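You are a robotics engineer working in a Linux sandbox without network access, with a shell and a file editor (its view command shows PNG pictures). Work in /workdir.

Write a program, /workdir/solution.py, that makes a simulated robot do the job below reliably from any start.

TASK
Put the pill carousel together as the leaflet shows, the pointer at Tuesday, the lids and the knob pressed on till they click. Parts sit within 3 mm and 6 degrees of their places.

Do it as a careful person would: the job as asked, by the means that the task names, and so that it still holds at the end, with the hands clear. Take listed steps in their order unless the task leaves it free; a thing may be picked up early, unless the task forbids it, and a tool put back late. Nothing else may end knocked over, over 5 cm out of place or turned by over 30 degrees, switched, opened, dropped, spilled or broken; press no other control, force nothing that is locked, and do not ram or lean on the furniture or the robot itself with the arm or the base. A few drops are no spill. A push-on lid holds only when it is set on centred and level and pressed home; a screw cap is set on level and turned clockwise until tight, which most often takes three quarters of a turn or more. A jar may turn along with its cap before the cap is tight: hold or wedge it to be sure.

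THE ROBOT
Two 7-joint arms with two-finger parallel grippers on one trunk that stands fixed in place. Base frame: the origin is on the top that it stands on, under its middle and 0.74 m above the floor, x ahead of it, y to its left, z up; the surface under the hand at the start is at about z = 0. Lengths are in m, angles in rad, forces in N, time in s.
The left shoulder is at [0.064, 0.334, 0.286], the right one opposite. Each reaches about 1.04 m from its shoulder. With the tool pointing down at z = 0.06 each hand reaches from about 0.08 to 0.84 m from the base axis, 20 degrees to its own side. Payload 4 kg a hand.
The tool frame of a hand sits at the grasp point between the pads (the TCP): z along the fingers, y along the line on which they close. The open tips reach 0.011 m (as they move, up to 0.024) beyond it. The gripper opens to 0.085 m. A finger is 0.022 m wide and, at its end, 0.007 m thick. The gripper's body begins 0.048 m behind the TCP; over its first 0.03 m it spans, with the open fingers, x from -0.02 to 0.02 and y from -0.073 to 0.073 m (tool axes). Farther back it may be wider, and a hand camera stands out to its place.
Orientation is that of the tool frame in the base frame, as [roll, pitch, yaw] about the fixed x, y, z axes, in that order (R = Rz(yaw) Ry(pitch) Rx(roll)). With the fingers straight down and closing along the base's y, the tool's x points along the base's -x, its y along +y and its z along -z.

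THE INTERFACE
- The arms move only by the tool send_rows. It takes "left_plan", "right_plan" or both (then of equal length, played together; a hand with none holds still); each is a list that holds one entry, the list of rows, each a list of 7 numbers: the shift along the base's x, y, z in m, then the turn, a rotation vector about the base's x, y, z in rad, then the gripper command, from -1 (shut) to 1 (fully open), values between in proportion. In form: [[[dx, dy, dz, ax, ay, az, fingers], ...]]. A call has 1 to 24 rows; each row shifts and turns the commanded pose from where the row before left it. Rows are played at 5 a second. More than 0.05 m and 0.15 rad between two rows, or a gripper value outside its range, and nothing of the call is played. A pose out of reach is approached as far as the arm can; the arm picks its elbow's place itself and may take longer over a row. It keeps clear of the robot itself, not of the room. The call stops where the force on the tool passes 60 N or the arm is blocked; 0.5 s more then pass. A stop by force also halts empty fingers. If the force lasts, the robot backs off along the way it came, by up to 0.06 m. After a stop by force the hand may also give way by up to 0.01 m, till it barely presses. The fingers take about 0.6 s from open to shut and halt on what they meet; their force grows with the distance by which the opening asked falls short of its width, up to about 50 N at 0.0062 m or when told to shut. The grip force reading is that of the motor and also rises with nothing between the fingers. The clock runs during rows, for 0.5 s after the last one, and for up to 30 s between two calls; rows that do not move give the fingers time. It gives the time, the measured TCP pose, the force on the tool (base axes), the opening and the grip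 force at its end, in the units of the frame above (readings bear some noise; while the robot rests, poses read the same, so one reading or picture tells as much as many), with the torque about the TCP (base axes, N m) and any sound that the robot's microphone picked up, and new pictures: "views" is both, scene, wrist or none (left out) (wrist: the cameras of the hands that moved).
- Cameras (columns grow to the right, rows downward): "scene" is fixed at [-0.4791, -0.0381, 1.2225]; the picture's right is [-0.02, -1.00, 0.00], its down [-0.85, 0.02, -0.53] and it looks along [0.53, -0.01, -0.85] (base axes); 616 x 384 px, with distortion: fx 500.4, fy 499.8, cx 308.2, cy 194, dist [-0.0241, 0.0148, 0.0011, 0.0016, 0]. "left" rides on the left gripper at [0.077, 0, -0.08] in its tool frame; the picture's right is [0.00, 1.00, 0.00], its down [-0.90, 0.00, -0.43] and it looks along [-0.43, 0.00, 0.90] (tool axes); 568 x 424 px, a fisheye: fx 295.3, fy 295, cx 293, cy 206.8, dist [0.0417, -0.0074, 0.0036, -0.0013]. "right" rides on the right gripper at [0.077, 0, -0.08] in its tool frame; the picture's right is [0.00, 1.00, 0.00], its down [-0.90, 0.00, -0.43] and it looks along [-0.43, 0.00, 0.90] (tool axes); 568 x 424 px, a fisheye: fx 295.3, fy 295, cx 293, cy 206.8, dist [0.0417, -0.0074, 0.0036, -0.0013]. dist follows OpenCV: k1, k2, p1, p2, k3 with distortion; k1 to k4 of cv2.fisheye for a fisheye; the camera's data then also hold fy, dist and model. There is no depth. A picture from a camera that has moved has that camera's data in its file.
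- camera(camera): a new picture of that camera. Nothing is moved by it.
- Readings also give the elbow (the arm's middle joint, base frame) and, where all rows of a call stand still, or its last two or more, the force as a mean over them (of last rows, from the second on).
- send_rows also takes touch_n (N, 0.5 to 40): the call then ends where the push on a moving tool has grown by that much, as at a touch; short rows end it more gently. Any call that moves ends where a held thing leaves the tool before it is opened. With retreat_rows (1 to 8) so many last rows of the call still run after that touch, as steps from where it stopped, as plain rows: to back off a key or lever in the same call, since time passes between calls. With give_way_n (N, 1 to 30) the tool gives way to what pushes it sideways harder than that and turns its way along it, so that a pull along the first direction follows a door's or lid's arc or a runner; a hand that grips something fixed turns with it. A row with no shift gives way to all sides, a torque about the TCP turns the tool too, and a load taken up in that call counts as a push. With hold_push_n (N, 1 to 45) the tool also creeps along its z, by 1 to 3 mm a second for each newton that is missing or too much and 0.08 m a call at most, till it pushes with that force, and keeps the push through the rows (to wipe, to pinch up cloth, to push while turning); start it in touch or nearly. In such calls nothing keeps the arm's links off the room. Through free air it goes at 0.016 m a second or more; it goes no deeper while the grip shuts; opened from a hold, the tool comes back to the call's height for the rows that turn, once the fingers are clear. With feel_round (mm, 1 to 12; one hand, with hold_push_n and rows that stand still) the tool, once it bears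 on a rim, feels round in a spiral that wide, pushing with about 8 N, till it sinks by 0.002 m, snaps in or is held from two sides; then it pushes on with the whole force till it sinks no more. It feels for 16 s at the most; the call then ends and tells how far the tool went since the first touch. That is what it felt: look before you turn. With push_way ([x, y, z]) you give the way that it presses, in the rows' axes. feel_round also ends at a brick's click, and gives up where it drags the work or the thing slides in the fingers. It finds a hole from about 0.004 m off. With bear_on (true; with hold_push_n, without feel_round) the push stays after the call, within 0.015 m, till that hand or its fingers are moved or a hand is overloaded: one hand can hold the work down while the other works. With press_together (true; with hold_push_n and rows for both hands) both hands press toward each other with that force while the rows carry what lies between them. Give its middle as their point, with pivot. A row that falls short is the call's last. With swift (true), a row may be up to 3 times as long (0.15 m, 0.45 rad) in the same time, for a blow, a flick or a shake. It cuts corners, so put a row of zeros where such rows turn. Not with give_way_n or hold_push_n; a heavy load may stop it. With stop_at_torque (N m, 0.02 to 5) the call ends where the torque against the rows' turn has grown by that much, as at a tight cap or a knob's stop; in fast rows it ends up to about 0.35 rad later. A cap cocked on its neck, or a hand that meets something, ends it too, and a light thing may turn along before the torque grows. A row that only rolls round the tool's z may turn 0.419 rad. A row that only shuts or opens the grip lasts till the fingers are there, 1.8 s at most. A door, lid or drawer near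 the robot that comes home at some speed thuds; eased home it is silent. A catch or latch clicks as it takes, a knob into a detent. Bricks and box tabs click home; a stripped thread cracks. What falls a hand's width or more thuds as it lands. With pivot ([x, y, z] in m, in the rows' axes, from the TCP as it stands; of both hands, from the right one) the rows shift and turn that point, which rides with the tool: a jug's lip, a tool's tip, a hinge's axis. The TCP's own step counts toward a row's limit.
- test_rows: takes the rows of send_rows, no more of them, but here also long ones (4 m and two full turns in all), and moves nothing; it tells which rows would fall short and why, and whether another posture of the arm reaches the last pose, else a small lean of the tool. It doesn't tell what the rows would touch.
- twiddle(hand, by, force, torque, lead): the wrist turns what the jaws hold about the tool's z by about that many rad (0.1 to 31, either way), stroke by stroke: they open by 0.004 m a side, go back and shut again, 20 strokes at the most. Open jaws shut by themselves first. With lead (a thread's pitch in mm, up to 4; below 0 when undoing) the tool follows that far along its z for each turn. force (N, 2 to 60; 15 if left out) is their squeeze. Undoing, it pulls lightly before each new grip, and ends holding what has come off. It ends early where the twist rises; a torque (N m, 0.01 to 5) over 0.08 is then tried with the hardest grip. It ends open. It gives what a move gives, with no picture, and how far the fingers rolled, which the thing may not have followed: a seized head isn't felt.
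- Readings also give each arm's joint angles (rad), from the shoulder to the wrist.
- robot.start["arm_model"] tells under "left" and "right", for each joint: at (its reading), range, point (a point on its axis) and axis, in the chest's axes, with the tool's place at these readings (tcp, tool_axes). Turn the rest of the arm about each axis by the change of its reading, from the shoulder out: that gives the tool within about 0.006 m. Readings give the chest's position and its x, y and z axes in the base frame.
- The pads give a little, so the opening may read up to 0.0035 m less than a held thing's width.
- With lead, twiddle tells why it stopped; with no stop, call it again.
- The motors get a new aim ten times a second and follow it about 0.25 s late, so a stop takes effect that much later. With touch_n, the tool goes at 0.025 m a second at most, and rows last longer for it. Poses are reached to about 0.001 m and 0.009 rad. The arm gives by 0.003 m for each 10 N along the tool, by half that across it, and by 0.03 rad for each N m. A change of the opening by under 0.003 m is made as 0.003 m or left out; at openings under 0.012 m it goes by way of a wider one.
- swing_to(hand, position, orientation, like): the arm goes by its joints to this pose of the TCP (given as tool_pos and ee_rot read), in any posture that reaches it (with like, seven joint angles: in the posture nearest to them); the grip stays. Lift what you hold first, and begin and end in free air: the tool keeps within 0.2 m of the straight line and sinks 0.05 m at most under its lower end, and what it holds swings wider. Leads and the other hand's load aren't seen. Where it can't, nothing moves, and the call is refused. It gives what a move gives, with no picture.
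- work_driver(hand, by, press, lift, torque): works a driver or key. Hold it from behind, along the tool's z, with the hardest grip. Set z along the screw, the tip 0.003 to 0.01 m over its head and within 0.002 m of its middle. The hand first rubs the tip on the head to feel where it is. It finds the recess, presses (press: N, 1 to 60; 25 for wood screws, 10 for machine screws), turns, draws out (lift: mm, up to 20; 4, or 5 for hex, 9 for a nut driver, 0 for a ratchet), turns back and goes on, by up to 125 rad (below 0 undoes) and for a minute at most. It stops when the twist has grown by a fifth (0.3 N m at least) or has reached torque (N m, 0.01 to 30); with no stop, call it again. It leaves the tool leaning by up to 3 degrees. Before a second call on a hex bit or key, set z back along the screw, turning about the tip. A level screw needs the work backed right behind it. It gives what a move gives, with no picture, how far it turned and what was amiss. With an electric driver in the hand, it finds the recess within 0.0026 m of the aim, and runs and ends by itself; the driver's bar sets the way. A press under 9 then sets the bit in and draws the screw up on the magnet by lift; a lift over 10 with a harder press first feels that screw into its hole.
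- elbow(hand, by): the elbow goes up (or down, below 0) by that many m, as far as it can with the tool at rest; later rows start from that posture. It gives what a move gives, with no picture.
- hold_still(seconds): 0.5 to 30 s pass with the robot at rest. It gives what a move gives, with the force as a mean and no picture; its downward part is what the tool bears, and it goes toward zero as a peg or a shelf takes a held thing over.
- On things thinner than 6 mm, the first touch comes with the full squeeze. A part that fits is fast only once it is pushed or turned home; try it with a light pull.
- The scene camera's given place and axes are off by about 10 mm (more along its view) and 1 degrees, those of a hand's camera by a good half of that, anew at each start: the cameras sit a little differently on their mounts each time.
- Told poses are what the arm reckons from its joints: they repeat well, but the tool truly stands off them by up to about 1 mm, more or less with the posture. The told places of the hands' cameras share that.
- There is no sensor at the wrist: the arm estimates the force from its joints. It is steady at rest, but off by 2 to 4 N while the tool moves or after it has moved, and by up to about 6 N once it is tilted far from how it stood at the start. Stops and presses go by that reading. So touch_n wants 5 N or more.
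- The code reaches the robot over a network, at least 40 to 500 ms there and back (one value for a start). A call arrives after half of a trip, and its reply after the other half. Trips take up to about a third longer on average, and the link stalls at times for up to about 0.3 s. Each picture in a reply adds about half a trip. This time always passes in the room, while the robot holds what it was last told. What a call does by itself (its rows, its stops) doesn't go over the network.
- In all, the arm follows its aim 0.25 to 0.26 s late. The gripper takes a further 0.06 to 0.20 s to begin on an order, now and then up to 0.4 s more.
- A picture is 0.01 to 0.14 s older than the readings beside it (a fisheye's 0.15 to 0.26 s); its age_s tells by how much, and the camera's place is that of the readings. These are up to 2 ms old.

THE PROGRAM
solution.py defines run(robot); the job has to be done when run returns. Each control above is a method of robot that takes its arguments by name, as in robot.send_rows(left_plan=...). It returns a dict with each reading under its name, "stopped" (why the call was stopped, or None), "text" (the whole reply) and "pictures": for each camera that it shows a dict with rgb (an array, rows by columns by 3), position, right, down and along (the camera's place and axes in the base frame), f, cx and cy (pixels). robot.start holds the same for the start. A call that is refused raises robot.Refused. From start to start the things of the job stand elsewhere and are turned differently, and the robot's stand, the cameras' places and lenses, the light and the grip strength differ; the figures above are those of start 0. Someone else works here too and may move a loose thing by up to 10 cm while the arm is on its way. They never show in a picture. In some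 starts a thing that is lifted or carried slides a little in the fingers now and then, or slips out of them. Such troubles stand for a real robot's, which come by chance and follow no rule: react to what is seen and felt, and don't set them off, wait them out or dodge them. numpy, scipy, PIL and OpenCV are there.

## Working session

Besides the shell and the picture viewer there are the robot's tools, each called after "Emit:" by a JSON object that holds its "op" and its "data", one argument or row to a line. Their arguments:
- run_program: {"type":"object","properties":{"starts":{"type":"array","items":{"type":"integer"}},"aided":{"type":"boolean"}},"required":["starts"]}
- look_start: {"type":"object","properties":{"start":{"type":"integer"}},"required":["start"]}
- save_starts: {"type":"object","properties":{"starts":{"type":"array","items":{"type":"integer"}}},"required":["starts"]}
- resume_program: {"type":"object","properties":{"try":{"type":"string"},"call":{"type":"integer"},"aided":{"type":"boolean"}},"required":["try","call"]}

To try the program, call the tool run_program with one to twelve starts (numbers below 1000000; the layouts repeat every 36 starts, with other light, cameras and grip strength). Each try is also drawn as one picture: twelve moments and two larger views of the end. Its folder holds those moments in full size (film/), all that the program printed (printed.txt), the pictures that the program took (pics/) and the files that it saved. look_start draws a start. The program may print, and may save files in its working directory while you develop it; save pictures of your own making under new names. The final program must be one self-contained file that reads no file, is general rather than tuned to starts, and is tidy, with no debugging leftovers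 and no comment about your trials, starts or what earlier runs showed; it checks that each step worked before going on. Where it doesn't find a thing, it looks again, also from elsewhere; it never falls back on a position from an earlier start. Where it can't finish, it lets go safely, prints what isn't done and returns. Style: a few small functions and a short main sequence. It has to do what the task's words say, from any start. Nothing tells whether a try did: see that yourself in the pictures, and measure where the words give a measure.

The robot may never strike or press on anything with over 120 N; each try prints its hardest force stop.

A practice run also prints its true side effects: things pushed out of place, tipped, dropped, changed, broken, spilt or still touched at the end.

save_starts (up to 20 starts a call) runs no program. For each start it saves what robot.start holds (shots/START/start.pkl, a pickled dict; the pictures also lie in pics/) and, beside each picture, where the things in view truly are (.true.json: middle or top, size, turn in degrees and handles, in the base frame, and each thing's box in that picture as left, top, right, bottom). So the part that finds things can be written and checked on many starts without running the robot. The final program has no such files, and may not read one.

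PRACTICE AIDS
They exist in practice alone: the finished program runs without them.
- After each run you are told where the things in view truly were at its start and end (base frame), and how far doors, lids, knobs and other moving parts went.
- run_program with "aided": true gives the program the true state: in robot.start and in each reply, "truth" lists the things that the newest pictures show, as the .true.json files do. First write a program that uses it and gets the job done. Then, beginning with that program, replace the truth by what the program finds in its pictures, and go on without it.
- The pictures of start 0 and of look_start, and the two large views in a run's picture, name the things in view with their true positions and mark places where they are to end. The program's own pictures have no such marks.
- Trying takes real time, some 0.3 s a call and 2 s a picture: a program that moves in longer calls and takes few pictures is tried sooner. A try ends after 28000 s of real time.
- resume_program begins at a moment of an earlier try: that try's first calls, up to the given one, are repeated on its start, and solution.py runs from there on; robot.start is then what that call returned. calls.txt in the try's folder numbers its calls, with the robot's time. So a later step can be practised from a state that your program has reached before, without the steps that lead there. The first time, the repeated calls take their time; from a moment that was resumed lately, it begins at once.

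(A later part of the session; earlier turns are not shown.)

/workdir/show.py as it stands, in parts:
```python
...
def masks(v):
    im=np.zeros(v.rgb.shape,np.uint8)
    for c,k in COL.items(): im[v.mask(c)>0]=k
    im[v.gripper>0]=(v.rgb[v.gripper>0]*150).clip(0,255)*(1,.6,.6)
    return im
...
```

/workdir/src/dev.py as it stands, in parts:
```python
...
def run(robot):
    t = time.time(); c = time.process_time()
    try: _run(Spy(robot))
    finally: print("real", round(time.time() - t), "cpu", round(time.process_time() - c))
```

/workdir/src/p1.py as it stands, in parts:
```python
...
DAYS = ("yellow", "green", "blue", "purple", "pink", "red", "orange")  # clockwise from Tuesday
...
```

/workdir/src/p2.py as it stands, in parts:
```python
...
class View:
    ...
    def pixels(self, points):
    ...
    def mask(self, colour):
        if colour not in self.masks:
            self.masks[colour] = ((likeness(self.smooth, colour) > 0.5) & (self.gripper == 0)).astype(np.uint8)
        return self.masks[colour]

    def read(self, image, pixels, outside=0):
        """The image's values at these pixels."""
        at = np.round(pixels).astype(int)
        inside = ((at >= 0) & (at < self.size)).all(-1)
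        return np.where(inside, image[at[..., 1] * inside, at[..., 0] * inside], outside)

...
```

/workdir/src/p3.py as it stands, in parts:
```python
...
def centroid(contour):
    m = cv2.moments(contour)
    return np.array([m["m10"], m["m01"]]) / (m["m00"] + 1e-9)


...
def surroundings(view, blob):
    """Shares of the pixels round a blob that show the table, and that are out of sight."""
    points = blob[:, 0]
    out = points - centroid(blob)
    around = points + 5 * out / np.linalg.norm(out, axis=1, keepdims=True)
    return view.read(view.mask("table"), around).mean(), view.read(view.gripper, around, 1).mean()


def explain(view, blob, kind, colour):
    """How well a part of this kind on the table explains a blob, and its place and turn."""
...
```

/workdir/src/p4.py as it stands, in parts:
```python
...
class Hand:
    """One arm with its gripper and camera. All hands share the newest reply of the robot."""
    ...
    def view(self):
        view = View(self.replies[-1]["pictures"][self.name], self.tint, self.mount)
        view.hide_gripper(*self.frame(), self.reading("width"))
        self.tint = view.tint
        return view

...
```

Emit:
{"op": "run_program", "data": {
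  "starts": [0,1,2,3,11,14,20,27],
  "aided": true
}}

```text
start 0: the program ran to its end; ended at 49 s after 25 calls; force stops 0; side effects: none; picture: runs/007_start0/film.png
truly, at the start (base frame, m): carousel base middle [0.245, -0.128, 0.04], turned 37.0 degrees; red pill pot middle [0.184, 0.295, 0.021], turned 140.0 degrees; orange pill pot middle [0.01, -0.201, 0.021], turned 167.0 degrees; yellow pill pot middle [-0.094, -0.016, 0.021], turned 45.0 degrees; green pill pot middle [0.213, 0.118, 0.021], turned -120.0 degrees; blue pill pot middle [0.119, 0.235, 0.021], turned -94.0 degrees; purple pill pot middle [0.178, 0.2, 0.021], turned 148.0 degrees; pink pill pot middle [0.056, 0.097, 0.021], turned 32.0 degrees; grey column middle [0.154, 0.066, 0.023], turned 88.0 degrees; black pointer middle [0.696, -0.306, 0.005], turned 102.0 degrees; red lid middle [0.392, -0.44, 0.006], turned 129.0 degrees; orange lid middle [0.477, -0.204, 0.006], turned -49.0 degrees; yellow lid middle [0.394, -0.262, 0.006], turned 37.0 degrees; green lid middle [0.588, -0.359, 0.006], turned 5.0 degrees; blue lid middle [0.16, -0.311, 0.006], turned 58.0 degrees; purple lid middle [0.575, -0.209, 0.006], turned -45.0 degrees
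truly, at the end (base frame, m): carousel base middle [0.245, -0.128, 0.04], turned 37.0 degrees; red pill pot middle [0.184, 0.295, 0.021], turned 140.0 degrees; orange pill pot middle [0.01, -0.201, 0.021], turned 167.0 degrees; yellow pill pot middle [-0.094, -0.016, 0.021], turned 45.0 degrees; green pill pot middle [0.213, 0.118, 0.021], turned -120.0 degrees; blue pill pot middle [0.119, 0.235, 0.021], turned -94.0 degrees; purple pill pot middle [0.178, 0.2, 0.021], turned 148.0 degrees; pink pill pot middle [0.056, 0.097, 0.021], turned 32.0 degrees; grey column middle [0.154, 0.066, 0.023], turned 88.0 degrees; black pointer middle [0.696, -0.306, 0.005], turned 102.0 degrees; red lid middle [0.392, -0.44, 0.006], turned 129.0 degrees; orange lid middle [0.477, -0.204, 0.006], turned -49.0 degrees; yellow lid middle [0.394, -0.262, 0.006], turned 37.0 degrees; green lid middle [0.588, -0.359, 0.006], turned 5.0 degrees; blue lid middle [0.16, -0.311, 0.006], turned 58.0 degrees; purple lid middle [0.575, -0.209, 0.006], turned -45.0 degrees
[0 0s] leaflet [0.4208 0.0115 0.828 ]
[25 49s] base [ 0.2427 -0.1329 -0.8969]
[25 49s] leaflet [0.4197 0.0097 0.8327]
real 46 cpu 3

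start 1: the program ran to its end; ended at 60 s after 31 calls; force stops 0; side effects: none; picture: runs/007_start1/film.png
truly, at the start (base frame, m): carousel base middle [0.234, 0.041, 0.04], turned -124.0 degrees; red pill pot middle [0.462, 0.137, 0.021], turned -93.0 degrees; orange pill pot middle [0.099, 0.243, 0.021], turned -28.0 degrees; yellow pill pot middle [0.196, 0.286, 0.021], turned 163.0 degrees; green pill pot middle [0.285, 0.236, 0.021], turned 67.0 degrees; blue pill pot middle [0.404, 0.418, 0.021], turned 74.0 degrees; purple pill pot middle [0.477, 0.357, 0.021], turned 22.0 degrees; pink pill pot middle [0.152, 0.376, 0.021], turned 77.0 degrees; grey column middle [0.375, 0.225, 0.023], turned -116.0 degrees; black pointer middle [0.483, -0.277, 0.005], turned 104.0 degrees; red lid middle [0.18, -0.266, 0.006], turned -179.0 degrees; orange lid middle [0.449, -0.104, 0.006], turned -50.0 degrees; yellow lid middle [0.335, -0.179, 0.006], turned -80.0 degrees; green lid middle [0.374, -0.393, 0.006], turned 140.0 degrees; blue lid middle [0.205, -0.16, 0.006], turned -92.0 degrees; purple lid middle [0.406, -0.252, 0.006], turned -87.0 degrees
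truly, at the end (base frame, m): carousel base middle [0.234, 0.041, 0.04], turned -124.0 degrees; orange pill pot middle [0.099, 0.243, 0.021], turned -28.0 degrees; green pill pot middle [0.285, 0.236, 0.021], turned 67.0 degrees; blue pill pot middle [0.404, 0.418, 0.021], turned 74.0 degrees; purple pill pot middle [0.477, 0.357, 0.021], turned 22.0 degrees; grey column middle [0.375, 0.225, 0.023], turned -116.0 degrees; black pointer middle [0.483, -0.277, 0.005], turned 104.0 degrees; red lid middle [0.18, -0.266, 0.006], turned -179.0 degrees; orange lid middle [0.449, -0.104, 0.006], turned -50.0 degrees; yellow lid middle [0.335, -0.179, 0.006], turned -80.0 degrees; green lid middle [0.374, -0.393, 0.006], turned 140.0 degrees; blue lid middle [0.205, -0.16, 0.006], turned -92.0 degrees; purple lid middle [0.406, -0.252, 0.006], turned -87.0 degrees; pink lid middle [0.267, -0.251, 0.006], turned 13.0 degrees; white knob middle [0.389, 0.356, 0.013], turned 135.0 degrees
[0 0s] leaflet [ 0.518 -0.     0.096]
[31 60s] base [0.2339 0.0444 2.6369]
[31 60s] leaflet [0.517  0.0013 0.0893]
real 54 cpu 3

start 2: the program ran to its end; ended at 58 s after 31 calls; force stops 0; side effects: none; picture: runs/007_start2/film.png
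truly, at the start (base frame, m): carousel base middle [0.283, 0.036, 0.04], turned -97.0 degrees; red pill pot middle [0.111, 0.097, 0.021], turned 145.0 degrees; orange pill pot middle [0.438, 0.206, 0.021], turned -58.0 degrees; yellow pill pot middle [0.598, 0.283, 0.021], turned 80.0 degrees; green pill pot middle [0.479, 0.412, 0.021], turned -33.0 degrees; blue pill pot middle [0.459, 0.042, 0.021], turned 86.0 degrees; purple pill pot middle [0.294, 0.426, 0.021], turned -158.0 degrees; pink pill pot middle [0.083, 0.218, 0.021], turned 99.0 degrees; grey column middle [0.291, 0.253, 0.023], turned -160.0 degrees; black pointer middle [0.485, -0.339, 0.005], turned -139.0 degrees; red lid middle [0.131, -0.169, 0.006], turned -82.0 degrees; orange lid middle [0.459, -0.141, 0.006], turned 130.0 degrees; yellow lid middle [0.29, -0.204, 0.006], turned -69.0 degrees; green lid middle [0.467, -0.232, 0.006], turned 112.0 degrees; blue lid middle [0.217, -0.132, 0.006], turned -161.0 degrees; purple lid middle [0.272, -0.29, 0.006], turned -159.0 degrees
truly, at the end (base frame, m): carousel base middle [0.283, 0.036, 0.04], turned -97.0 degrees; red pill pot middle [0.111, 0.097, 0.021], turned 145.0 degrees; orange pill pot middle [0.438, 0.206, 0.021], turned -58.0 degrees; green pill pot middle [0.479, 0.412, 0.021], turned -33.0 degrees; blue pill pot middle [0.459, 0.042, 0.021], turned 86.0 degrees; purple pill pot middle [0.294, 0.426, 0.021], turned -158.0 degrees; pink pill pot middle [0.083, 0.218, 0.021], turned 99.0 degrees; grey column middle [0.291, 0.253, 0.023], turned -160.0 degrees; black pointer middle [0.485, -0.339, 0.005], turned -139.0 degrees; red lid middle [0.131, -0.169, 0.006], turned -82.0 degrees; orange lid middle [0.459, -0.141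, 0.006], turned 130.0 degrees; yellow lid middle [0.29, -0.204, 0.006], turned -69.0 degrees; green lid middle [0.467, -0.232, 0.006], turned 112.0 degrees; blue lid middle [0.217, -0.132, 0.006], turned -161.0 degrees; purple lid middle [0.272, -0.29, 0.006], turned -159.0 degrees; pink lid middle [0.247, -0.434, 0.006], turned 14.0 degrees
[0 0s] leaflet [ 0.5225  0.013  -0.04  ]
[31 58s] base [0.2879 0.0291 2.9466]
[31 58s] leaflet [ 0.5225  0.0138 -0.049 ]
real 52 cpu 3

start 3: the program ran to its end; ended at 47 s after 29 calls; force stops 0; side effects: none; picture: runs/007_start3/film.png
truly, at the start (base frame, m): carousel base middle [0.236, 0.017, 0.04], turned -94.0 degrees; red pill pot middle [0.217, 0.401, 0.021], turned 25.0 degrees; orange pill pot middle [0.374, 0.469, 0.021], turned -44.0 degrees; yellow pill pot middle [0.041, 0.237, 0.021], turned -147.0 degrees; green pill pot middle [0.383, 0.187, 0.021], turned -89.0 degrees; blue pill pot middle [0.178, 0.181, 0.021], turned -135.0 degrees; purple pill pot middle [0.476, 0.349, 0.021], turned -88.0 degrees; pink pill pot middle [0.314, 0.191, 0.021], turned -128.0 degrees; grey column middle [0.209, 0.262, 0.023], turned -19.0 degrees; black pointer middle [0.466, -0.287, 0.005], turned 143.0 degrees; red lid middle [0.194, -0.279, 0.006], turned -3.0 degrees; orange lid middle [0.391, -0.153, 0.006], turned -148.0 degrees; yellow lid middle [0.244, -0.164, 0.006], turned 18.0 degrees; green lid middle [0.399, -0.365, 0.006], turned 106.0 degrees; blue lid middle [0.117, -0.176, 0.006], turned 91.0 degrees; purple lid middle [0.363, -0.27, 0.006], turned 91.0 degrees
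truly, at the end (base frame, m): carousel base middle [0.236, 0.017, 0.04], turned -94.0 degrees; red pill pot middle [0.217, 0.401, 0.021], turned 25.0 degrees; orange pill pot middle [0.374, 0.469, 0.021], turned -44.0 degrees; yellow pill pot middle [0.041, 0.237, 0.021], turned -147.0 degrees; green pill pot middle [0.383, 0.187, 0.021], turned -89.0 degrees; blue pill pot middle [0.178, 0.181, 0.021], turned -135.0 degrees; pink pill pot middle [0.314, 0.191, 0.021], turned -128.0 degrees; grey column middle [0.209, 0.262, 0.023], turned -19.0 degrees; black pointer middle [0.466, -0.287, 0.005], turned 143.0 degrees; red lid middle [0.194, -0.279, 0.006], turned -3.0 degrees; orange lid middle [0.391, -0.153, 0.006], turned -148.0 degrees; yellow lid middle [0.244, -0.164, 0.006], turned 18.0 degrees; green lid middle [0.399, -0.365, 0.006], turned 106.0 degrees; blue lid middle [0.117, -0.176, 0.006], turned 91.0 degrees; purple lid middle [0.363, -0.27, 0.006], turned 91.0 degrees; pink lid middle [0.268, -0.302, 0.006], turned -50.0 degrees
[0 0s] leaflet [ 0.4567  0.0658 -0.064 ]
[29 47s] base [0.2295 0.005  2.9885]
[29 47s] leaflet [ 0.463  0.064 -0.07 ]
real 43 cpu 3

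start 11: the program ran to its end; ended at 53 s after 31 calls; force stops 0; side effects: none; picture: runs/007_start11/film.png
truly, at the start (base frame, m): carousel base middle [0.298, 0.05, 0.04], turned -87.0 degrees; red pill pot middle [0.538, 0.293, 0.021], turned -87.0 degrees; orange pill pot middle [0.227, 0.228, 0.021], turned 174.0 degrees; yellow pill pot middle [0.495, 0.456, 0.021], turned -158.0 degrees; green pill pot middle [0.334, 0.342, 0.021], turned 29.0 degrees; blue pill pot middle [0.468, 0.174, 0.021], turned -21.0 degrees; purple pill pot middle [0.202, 0.347, 0.021], turned -147.0 degrees; pink pill pot middle [0.17, 0.239, 0.021], turned 92.0 degrees; grey column middle [0.438, 0.232, 0.023], turned 130.0 degrees; black pointer middle [0.478, -0.314, 0.005], turned 61.0 degrees; red lid middle [0.253, -0.244, 0.006], turned 87.0 degrees; orange lid middle [0.412, -0.177, 0.006], turned -157.0 degrees; yellow lid middle [0.332, -0.125, 0.006], turned -6.0 degrees; green lid middle [0.405, -0.394, 0.006], turned 29.0 degrees; blue lid middle [0.185, -0.117, 0.006], turned -134.0 degrees; purple lid middle [0.326, -0.189, 0.006], turned -97.0 degrees
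truly, at the end (base frame, m): carousel base middle [0.298, 0.05, 0.04], turned -87.0 degrees; red pill pot middle [0.538, 0.293, 0.021], turned -87.0 degrees; orange pill pot middle [0.227, 0.228, 0.021], turned 174.0 degrees; blue pill pot middle [0.468, 0.174, 0.021], turned -21.0 degrees; purple pill pot middle [0.202, 0.347, 0.021], turned -147.0 degrees; pink pill pot middle [0.17, 0.239, 0.021], turned 92.0 degrees; grey column middle [0.438, 0.232, 0.023], turned 130.0 degrees; black pointer middle [0.478, -0.314, 0.005], turned 61.0 degrees; red lid middle [0.253, -0.244, 0.006], turned 87.0 degrees; orange lid middle [0.412, -0.177, 0.006], turned -157.0 degrees; yellow lid middle [0.332, -0.125, 0.006], turned -6.0 degrees; green lid middle [0.405, -0.394, 0.006], turned 29.0 degrees; blue lid middle [0.185, -0.117, 0.006], turned -134.0 degrees; purple lid middle [0.326, -0.189, 0.006], turned -97.0 degrees; pink lid middle [0.167, -0.341, 0.006], turned 141.0 degrees; white knob middle [0.471, 0.325, 0.013], turned -8.0 degrees
[0 0s] leaflet [ 0.543   0.0005 -0.004 ]
[31 53s] base [ 0.3042  0.0436 -3.1147]
[31 53s] leaflet [ 0.535  0.001 -0.026]
real 48 cpu 3

start 14: the program ran to its end; ended at 61 s after 31 calls; force stops 0; side effects: none; picture: runs/007_start14/film.png
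truly, at the start (base frame, m): carousel base middle [0.265, 0.028, 0.04], turned -93.0 degrees; red pill pot middle [0.296, 0.367, 0.021], turned -86.0 degrees; orange pill pot middle [0.372, 0.255, 0.021], turned -149.0 degrees; yellow pill pot middle [0.299, 0.438, 0.021], turned 109.0 degrees; green pill pot middle [0.402, 0.376, 0.021], turned -118.0 degrees; blue pill pot middle [0.433, 0.015, 0.021], turned -33.0 degrees; purple pill pot middle [0.149, 0.198, 0.021], turned 83.0 degrees; pink pill pot middle [0.587, 0.314, 0.021], turned 118.0 degrees; grey column middle [0.236, 0.32, 0.023], turned 109.0 degrees; black pointer middle [0.504, -0.345, 0.005], turned -134.0 degrees; red lid middle [0.125, -0.189, 0.006], turned -56.0 degrees; orange lid middle [0.438, -0.146, 0.006], turned -17.0 degrees; yellow lid middle [0.345, -0.127, 0.006], turned -89.0 degrees; green lid middle [0.341, -0.403, 0.006], turned -55.0 degrees; blue lid middle [0.226, -0.133, 0.006], turned -66.0 degrees; purple lid middle [0.289, -0.21, 0.006], turned 20.0 degrees
truly, at the end (base frame, m): carousel base middle [0.265, 0.028, 0.04], turned -93.0 degrees; red pill pot middle [0.296, 0.367, 0.021], turned -86.0 degrees; orange pill pot middle [0.372, 0.255, 0.021], turned -149.0 degrees; yellow pill pot middle [0.299, 0.438, 0.021], turned 109.0 degrees; green pill pot middle [0.402, 0.376, 0.021], turned -118.0 degrees; blue pill pot middle [0.433, 0.015, 0.021], turned -33.0 degrees; purple pill pot middle [0.149, 0.198, 0.021], turned 83.0 degrees; pink pill pot middle [0.587, 0.314, 0.021], turned 118.0 degrees; grey column middle [0.236, 0.32, 0.023], turned 109.0 degrees; black pointer middle [0.504, -0.345, 0.005], turned -134.0 degrees; red lid middle [0.125, -0.189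, 0.006], turned -56.0 degrees; orange lid middle [0.438, -0.146, 0.006], turned -17.0 degrees; yellow lid middle [0.345, -0.127, 0.006], turned -89.0 degrees; green lid middle [0.341, -0.403, 0.006], turned -55.0 degrees; blue lid middle [0.226, -0.133, 0.006], turned -66.0 degrees; purple lid middle [0.289, -0.21, 0.006], turned 20.0 degrees
[0 0s] leaflet [0.486  0.0197 0.0127]
[31 61s] base [0.2657 0.0073 3.0129]
[31 61s] leaflet [0.4997 0.021  0.0147]
real 54 cpu 3

start 20: the program ran to its end; ended at 62 s after 32 calls; force stops 0; side effects: none; picture: runs/007_start20/film.png
truly, at the start (base frame, m): carousel base middle [0.286, 0.164, 0.04], turned -10.0 degrees; red pill pot middle [0.559, 0.479, 0.021], turned -119.0 degrees; orange pill pot middle [0.122, 0.446, 0.021], turned 112.0 degrees; yellow pill pot middle [0.201, 0.364, 0.021], turned 132.0 degrees; green pill pot middle [0.356, 0.378, 0.021], turned -132.0 degrees; blue pill pot middle [0.458, 0.518, 0.021], turned 129.0 degrees; purple pill pot middle [0.379, 0.448, 0.021], turned -9.0 degrees; pink pill pot middle [0.285, 0.398, 0.021], turned 88.0 degrees; grey column middle [0.435, 0.347, 0.023], turned -52.0 degrees; black pointer middle [0.497, -0.3, 0.005], turned -44.0 degrees; red lid middle [0.256, -0.183, 0.006], turned 1.0 degrees; orange lid middle [0.445, -0.01, 0.006], turned 27.0 degrees; yellow lid middle [0.287, -0.072, 0.006], turned -80.0 degrees; green lid middle [0.425, -0.188, 0.006], turned 161.0 degrees; blue lid middle [0.088, -0.044, 0.006], turned -93.0 degrees; purple lid middle [0.366, -0.072, 0.006], turned -71.0 degrees
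truly, at the end (base frame, m): carousel base middle [0.286, 0.164, 0.04], turned -10.0 degrees; red pill pot middle [0.559, 0.479, 0.021], turned -119.0 degrees; orange pill pot middle [0.122, 0.446, 0.021], turned 112.0 degrees; yellow pill pot middle [0.201, 0.364, 0.021], turned 132.0 degrees; green pill pot middle [0.356, 0.378, 0.021], turned -132.0 degrees; blue pill pot middle [0.458, 0.518, 0.021], turned 129.0 degrees; purple pill pot middle [0.379, 0.448, 0.021], turned -9.0 degrees; pink pill pot middle [0.285, 0.398, 0.021], turned 88.0 degrees; grey column middle [0.435, 0.347, 0.023], turned -52.0 degrees; black pointer middle [0.497, -0.3, 0.005], turned -44.0 degrees; red lid middle [0.256, -0.183, 0.006], turned 1.0 degrees; orange lid middle [0.445, -0.01, 0.006], turned 27.0 degrees; yellow lid middle [0.287, -0.072, 0.006], turned -80.0 degrees; green lid middle [0.425, -0.188, 0.006], turned 161.0 degrees; blue lid middle [0.088, -0.044, 0.006], turned -93.0 degrees; purple lid middle [0.366, -0.072, 0.006], turned -71.0 degrees
[0 0s] leaflet [ 0.517   0.1465 -0.134 ]
[32 62s] base [ 0.2888  0.1836 -1.7547]
[32 62s] leaflet [ 0.52    0.1585 -0.124 ]
real 53 cpu 3

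start 27: the program ran to its end; ended at 55 s after 31 calls; force stops 0; side effects: none; picture: runs/007_start27/film.png
truly, at the start (base frame, m): carousel base middle [0.285, 0.016, 0.04], turned -100.0 degrees; red pill pot middle [0.411, 0.243, 0.021], turned 115.0 degrees; orange pill pot middle [0.466, -0.018, 0.021], turned -65.0 degrees; yellow pill pot middle [0.21, 0.368, 0.021], turned 173.0 degrees; green pill pot middle [0.329, 0.411, 0.021], turned 83.0 degrees; blue pill pot middle [0.188, 0.213, 0.021], turned -108.0 degrees; purple pill pot middle [0.268, 0.193, 0.021], turned -156.0 degrees; pink pill pot middle [0.491, 0.301, 0.021], turned 152.0 degrees; grey column middle [0.134, 0.315, 0.023], turned -92.0 degrees; black pointer middle [0.45, -0.215, 0.005], turned -78.0 degrees; red lid middle [0.269, -0.239, 0.006], turned -102.0 degrees; orange lid middle [0.464, -0.1, 0.006], turned 72.0 degrees; yellow lid middle [0.275, -0.168, 0.006], turned -61.0 degrees; green lid middle [0.454, -0.322, 0.006], turned 150.0 degrees; blue lid middle [0.09, -0.198, 0.006], turned -103.0 degrees; purple lid middle [0.355, -0.206, 0.006], turned -84.0 degrees
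truly, at the end (base frame, m): carousel base middle [0.285, 0.016, 0.04], turned -100.0 degrees; orange pill pot middle [0.466, -0.018, 0.021], turned -65.0 degrees; green pill pot middle [0.329, 0.411, 0.021], turned 83.0 degrees; blue pill pot middle [0.188, 0.213, 0.021], turned -108.0 degrees; purple pill pot middle [0.268, 0.193, 0.021], turned -156.0 degrees; grey column middle [0.134, 0.315, 0.023], turned -92.0 degrees; black pointer middle [0.45, -0.215, 0.005], turned -78.0 degrees; red lid middle [0.269, -0.239, 0.006], turned -102.0 degrees; orange lid middle [0.464, -0.1, 0.006], turned 72.0 degrees; yellow lid middle [0.275, -0.168, 0.006], turned -61.0 degrees; green lid middle [0.454, -0.322, 0.006], turned 150.0 degrees; blue lid middle [0.09, -0.198, 0.006], turned -103.0 degrees; purple lid middle [0.355, -0.206, 0.006], turned -84.0 degrees; pink lid middle [0.318, -0.33, 0.006], turned 162.0 degrees
[0 0s] leaflet [ 0.5167 -0.0233  0.084 ]
[31 54s] base [0.2928 0.0139 2.8978]
[31 54s] leaflet [ 0.5188 -0.0195  0.064 ]
real 52 cpu 3
```

```bash
cd /workdir
cat > off.py <<'EOF'
import subprocess; subprocess.run('cat src/p[1-9].py src/dev.py > /tmp/sol_dev.py',shell=True)
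exec(open('/tmp/sol_dev.py').read())
Hand.view=_view
import glob, show
def load(f):
    r=pickle.load(open(f,'rb'))
    h=Hand(r['hand'],None,[r['reply']]); h.mount=r['mount']; h.tint=r['tint']
    return r,h,h.view()
def truth_of(run):
    T={}
    for f in sorted(glob.glob(run+'/view*.pkl')):
        for t in pickle.load(open(f,'rb'))['reply'].get('truth',[]): T.setdefault(t['name'].replace('pill ',''),t)
    return T
EOF
cat > t4.py <<'EOF'
exec(open('off.py').read())
T=truth_of('runs/007_start1')
for k in ('white knob','pink lid','black pointer','grey column','red pot','carousel base'): print(T[k])
ims=[]
for f in ['runs/007_start1/view006l.pkl','runs/007_start20/view012r.pkl']:
    try: r,h,v=load(f)
    except Exception as e: print(e, glob.glob(f[:-12]+'/view*')); continue
    ims.append(np.hstack([show.rgb(v),show.masks(v)]))
cv2.imwrite('v/a.png',cv2.resize(np.vstack(ims),None,fx=1.4,fy=1.4))
EOF
python3 t4.py
```

```text
Traceback (most recent call last):
  File "/workdir/t4.py", line 3, in <module>
    for k in ('white knob','pink lid','black pointer','grey column','red pot','carousel base'): print(T[k])
                                                                                                      ~^^^
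KeyError: 'white knob'
```

View /workdir/v/a.png

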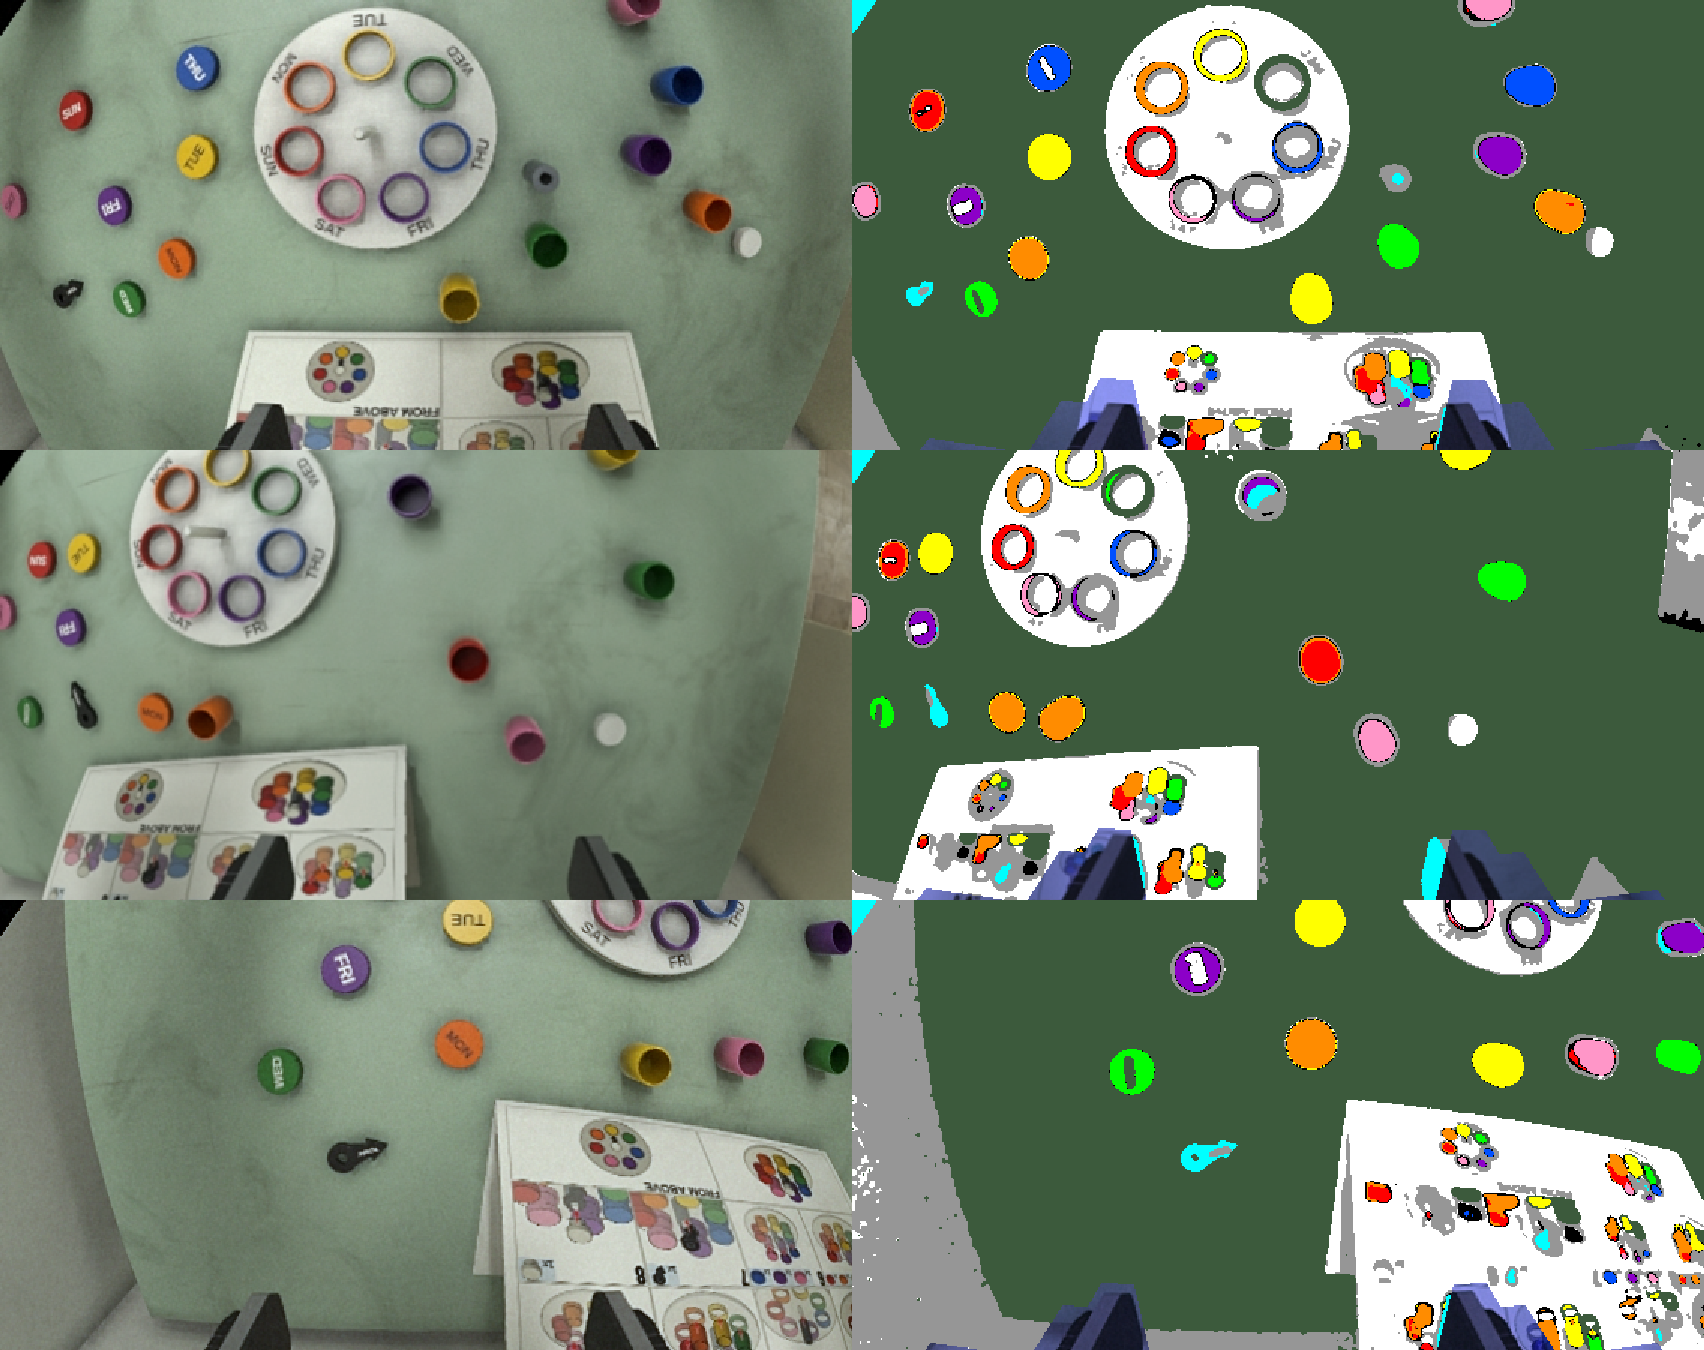

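```bash
cd /workdir && cat > t4.py <<'EOF'
exec(open('off.py').read())
for run in sorted(glob.glob('runs/00[67]*')):
    T=truth_of(run); print(run,len(T), T.get('white knob'))
T=truth_of('runs/007_start11')
for k in ('pink lid','black pointer','grey column','red pot','carousel base'): print(T.get(k))
EOF
python3 t4.py
```

```text
runs/006_start5 16 None
runs/006_start7 16 None
runs/007_start0 16 None
runs/007_start1 16 None
runs/007_start11 16 None
runs/007_start14 16 None
runs/007_start2 16 None
runs/007_start20 16 None
runs/007_start27 16 None
runs/007_start3 16 None
None
{'name': 'black pointer', 'centre': [0.478, -0.314, 0.005], 'size': [0.03, 0.062, 0.009], 'yaw': 61.0, 'tilt': 0, 'foot_top_z': [0.0, 0.009]}
{'name': 'grey column', 'centre': [0.438, 0.232, 0.023], 'size': [0.024, 0.024, 0.046], 'yaw': 130.0, 'tilt': 0, 'foot_top_z': [0.0, 0.046]}
{'name': 'red pill pot', 'centre': [0.538, 0.293, 0.021], 'size': [0.036, 0.036, 0.042], 'yaw': -87.0, 'tilt': 0, 'foot_top_z': [0.0, 0.042]}
{'name': 'carousel base', 'centre': [0.298, 0.05, 0.04], 'size': [0.22, 0.22, 0.081], 'yaw': -87.0, 'tilt': 0, 'foot_top_z': [0.0, 0.081]}
```

```bash
cd /workdir && cat > t5.py <<'EOF'
exec(open('off.py').read())
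rows={}
for run in sorted(glob.glob('runs/00[67]*')):
  for f in sorted(glob.glob(run+'/view*.pkl')):
    r,h,v=load(f)
    T={t['name'].replace('pill ',''):t for t in r['reply'].get('truth',[])}
    nt=((v.mask('table')==0)&(v.gripper==0)).astype(np.uint8)
    nt=cv2.morphologyEx(nt,cv2.MORPH_OPEN,np.ones((3,3),np.uint8))
    hsv=cv2.cvtColor(v.smooth,cv2.COLOR_RGB2HSV)
    for c in cv2.findContours(nt,cv2.RETR_LIST,cv2.CHAIN_APPROX_SIMPLE)[0]:
        if not 80<cv2.contourArea(c)<9000: continue
        hull=cv2.convexHull(c).astype(np.float32); cen=centroid(hull)
        on,cut=surroundings(v,hull)
        if on<.9: continue
        for n,t in T.items():
            if 'base' in n: continue
            P=np.array(t['centre']); d=np.linalg.norm(P-v.eye)
            if d<.65 and np.linalg.norm(v.pixels(P)-cen)<12*.4/d:
                col,kind=n.split()
                m=np.zeros(nt.shape,np.uint8); cv2.fillConvexPoly(m,hull.astype(np.int32),1)
                ring=(cv2.dilate(m,np.ones((13,13),np.uint8))>0)&(v.mask('table')>0)
                loc=np.median(hsv[ring,2]); mi=cv2.erode(m,np.ones((5,5),np.uint8))>0
                if mi.sum()<10: continue
                val=hsv[mi,2]; mean=v.smooth[mi].mean(0); hm=cv2.cvtColor(mean[None,None],cv2.COLOR_RGB2HSV)[0,0]
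                ious=[explain(v,hull,k,col)[0] for k in (('pot','lid') if col in DAYS else (kind,'pointer' if kind=='column' else 'column'))]
                rows.setdefault(n,[]).append([d,loc,*(np.percentile(val,[15,50,85])/loc),(hm[0]+20)%360-20,hm[1],*ious,ious[0]-ious[1]])
pickle.dump(rows,open('/tmp/rows.pkl','wb'))
np.set_printoptions(precision=2)
print('d loc v15 v50 v85 hue sat iou0 iou1 diff')
for n in sorted(rows):
    a=np.array(rows[n]); print(f'{n:14s}',len(a),' | '.join('%.2f %.2f %.2f'%tuple(np.percentile(a[:,i],[0,50,100])) for i in range(1,10)))
EOF
python3 t5.py
```

```text
d loc v15 v50 v85 hue sat iou0 iou1 diff
black pointer  25 0.71 0.86 1.02 | 0.20 0.30 0.40 | 0.28 0.34 0.48 | 0.35 0.65 0.81 | 79.20 98.92 109.46 | 0.05 0.08 0.10 | 0.55 0.71 0.77 | 0.28 0.54 0.83 | -0.08 0.14 0.39
blue lid       55 0.81 1.01 1.32 | 0.53 0.92 1.09 | 0.92 1.01 1.17 | 1.08 1.19 1.42 | 217.19 218.79 220.41 | 0.26 0.49 0.55 | 0.55 0.73 0.90 | 0.79 0.95 0.98 | -0.41 -0.22 0.03
blue pot       39 0.65 0.88 1.07 | 0.12 0.30 0.44 | 0.30 0.48 0.67 | 0.52 0.79 0.91 | 216.63 218.51 220.76 | 0.46 0.70 0.74 | 0.60 0.91 0.94 | 0.54 0.82 0.97 | -0.10 0.07 0.28
green lid      39 0.69 0.84 1.11 | 0.53 0.76 0.89 | 0.75 0.82 0.98 | 1.04 1.16 1.28 | 111.75 114.13 117.36 | 0.28 0.38 0.41 | 0.50 0.64 0.95 | 0.79 0.86 0.95 | -0.34 -0.22 0.05
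green pot      47 0.61 0.83 0.96 | 0.08 0.23 0.36 | 0.22 0.39 0.61 | 0.37 0.67 0.79 | 113.48 116.15 118.53 | 0.37 0.59 0.66 | 0.35 0.80 0.96 | 0.41 0.74 0.87 | -0.09 0.05 0.35
grey column    43 0.56 0.87 1.32 | 0.16 0.33 0.55 | 0.46 0.63 0.84 | 0.63 0.77 1.07 | 133.50 169.65 185.23 | 0.06 0.07 0.12 | 0.08 0.60 0.85 | 0.10 0.44 0.84 | -0.13 0.08 0.46
orange lid     48 0.66 0.98 1.12 | 0.73 1.06 1.18 | 1.16 1.28 1.42 | 1.24 1.36 1.49 | 20.51 22.66 23.80 | 0.71 0.79 0.82 | 0.24 0.72 0.86 | 0.32 0.91 0.97 | -0.44 -0.16 -0.01
orange pot     38 0.65 0.86 1.18 | 0.20 0.51 0.72 | 0.48 0.76 1.09 | 0.68 1.10 1.45 | 17.20 21.55 22.75 | 0.58 0.82 0.87 | 0.82 0.92 0.96 | 0.61 0.76 0.96 | -0.12 0.16 0.31
pink pot       31 0.64 0.86 1.21 | 0.29 0.48 0.66 | 0.52 0.76 0.92 | 0.73 1.09 1.24 | -17.33 -15.84 0.15 | 0.13 0.41 0.44 | 0.56 0.88 0.94 | 0.55 0.76 0.94 | -0.11 0.10 0.30
purple lid     47 0.66 0.99 1.20 | 0.27 0.73 0.94 | 0.30 0.82 1.08 | 0.69 1.12 1.24 | 262.23 274.06 277.85 | 0.05 0.32 0.37 | 0.33 0.76 0.86 | 0.43 0.88 0.94 | -0.33 -0.13 0.01
purple pot     40 0.65 0.85 1.21 | 0.08 0.24 0.55 | 0.30 0.39 0.65 | 0.46 0.65 0.75 | 264.03 273.72 276.87 | 0.20 0.48 0.54 | 0.07 0.92 0.95 | 0.11 0.80 0.97 | -0.14 0.12 0.40
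red lid        52 0.70 0.99 1.22 | 0.58 0.94 1.09 | 1.02 1.12 1.24 | 1.17 1.29 1.47 | 4.38 5.88 7.45 | 0.31 0.57 0.62 | 0.57 0.75 0.86 | 0.66 0.87 0.93 | -0.33 -0.10 0.02
red pot        31 0.64 0.88 1.09 | 0.18 0.36 0.53 | 0.40 0.56 0.72 | 0.60 0.86 1.04 | 4.85 6.00 7.30 | 0.38 0.73 0.80 | 0.83 0.91 0.95 | 0.62 0.80 0.96 | -0.13 0.12 0.29
yellow lid     63 0.69 0.99 1.20 | 0.79 1.11 1.26 | 1.22 1.35 1.47 | 1.28 1.42 1.55 | 46.52 48.22 49.63 | 0.52 0.77 0.82 | 0.55 0.75 0.92 | 0.90 0.96 0.98 | -0.40 -0.21 -0.05
yellow pot     32 0.47 0.85 1.17 | 0.27 0.54 0.69 | 0.40 0.75 0.94 | 0.71 1.12 1.40 | 45.09 46.80 48.25 | 0.73 0.84 0.87 | 0.72 0.92 0.95 | 0.61 0.80 0.93 | -0.00 0.11 0.28
```

```bash
cd /workdir && cat > t6.py <<'EOF'
exec(open('off.py').read())
ims=[]
for run in sorted(glob.glob('runs/00[67]*')):
  row=[]
  for name in ('grey column','black pointer','purple pot','green pot'):
   c=[]
   for f in sorted(glob.glob(run+'/view*.pkl')):
    r,h,v=load(f)
    T={t['name'].replace('pill ',''):t for t in r['reply'].get('truth',[])}
    if name not in T: continue
    P=np.array(T[name]['centre']); p=v.pixels(P); d=np.linalg.norm(P-v.eye)
    if (p>30).all() and (p<v.size-30).all() and not v.read(v.gripper,p): c.append((d,v,p.astype(int)))
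   c.sort(key=lambda a:a[0])
   for d,v,(x,y) in (c+c)[:2] if c else []:
    a=np.hstack([show.rgb(v)[y-28:y+28,x-28:x+28],show.masks(v)[y-28:y+28,x-28:x+28]]); row.append(a)
  while len(row)<8: row.append(np.zeros((56,112,3),np.uint8))
  ims.append(np.hstack(row))
cv2.imwrite('v/a.png',cv2.resize(np.vstack(ims),None,fx=1.8,fy=1.8))
EOF
python3 t6.py
```

```text
(no output)
```

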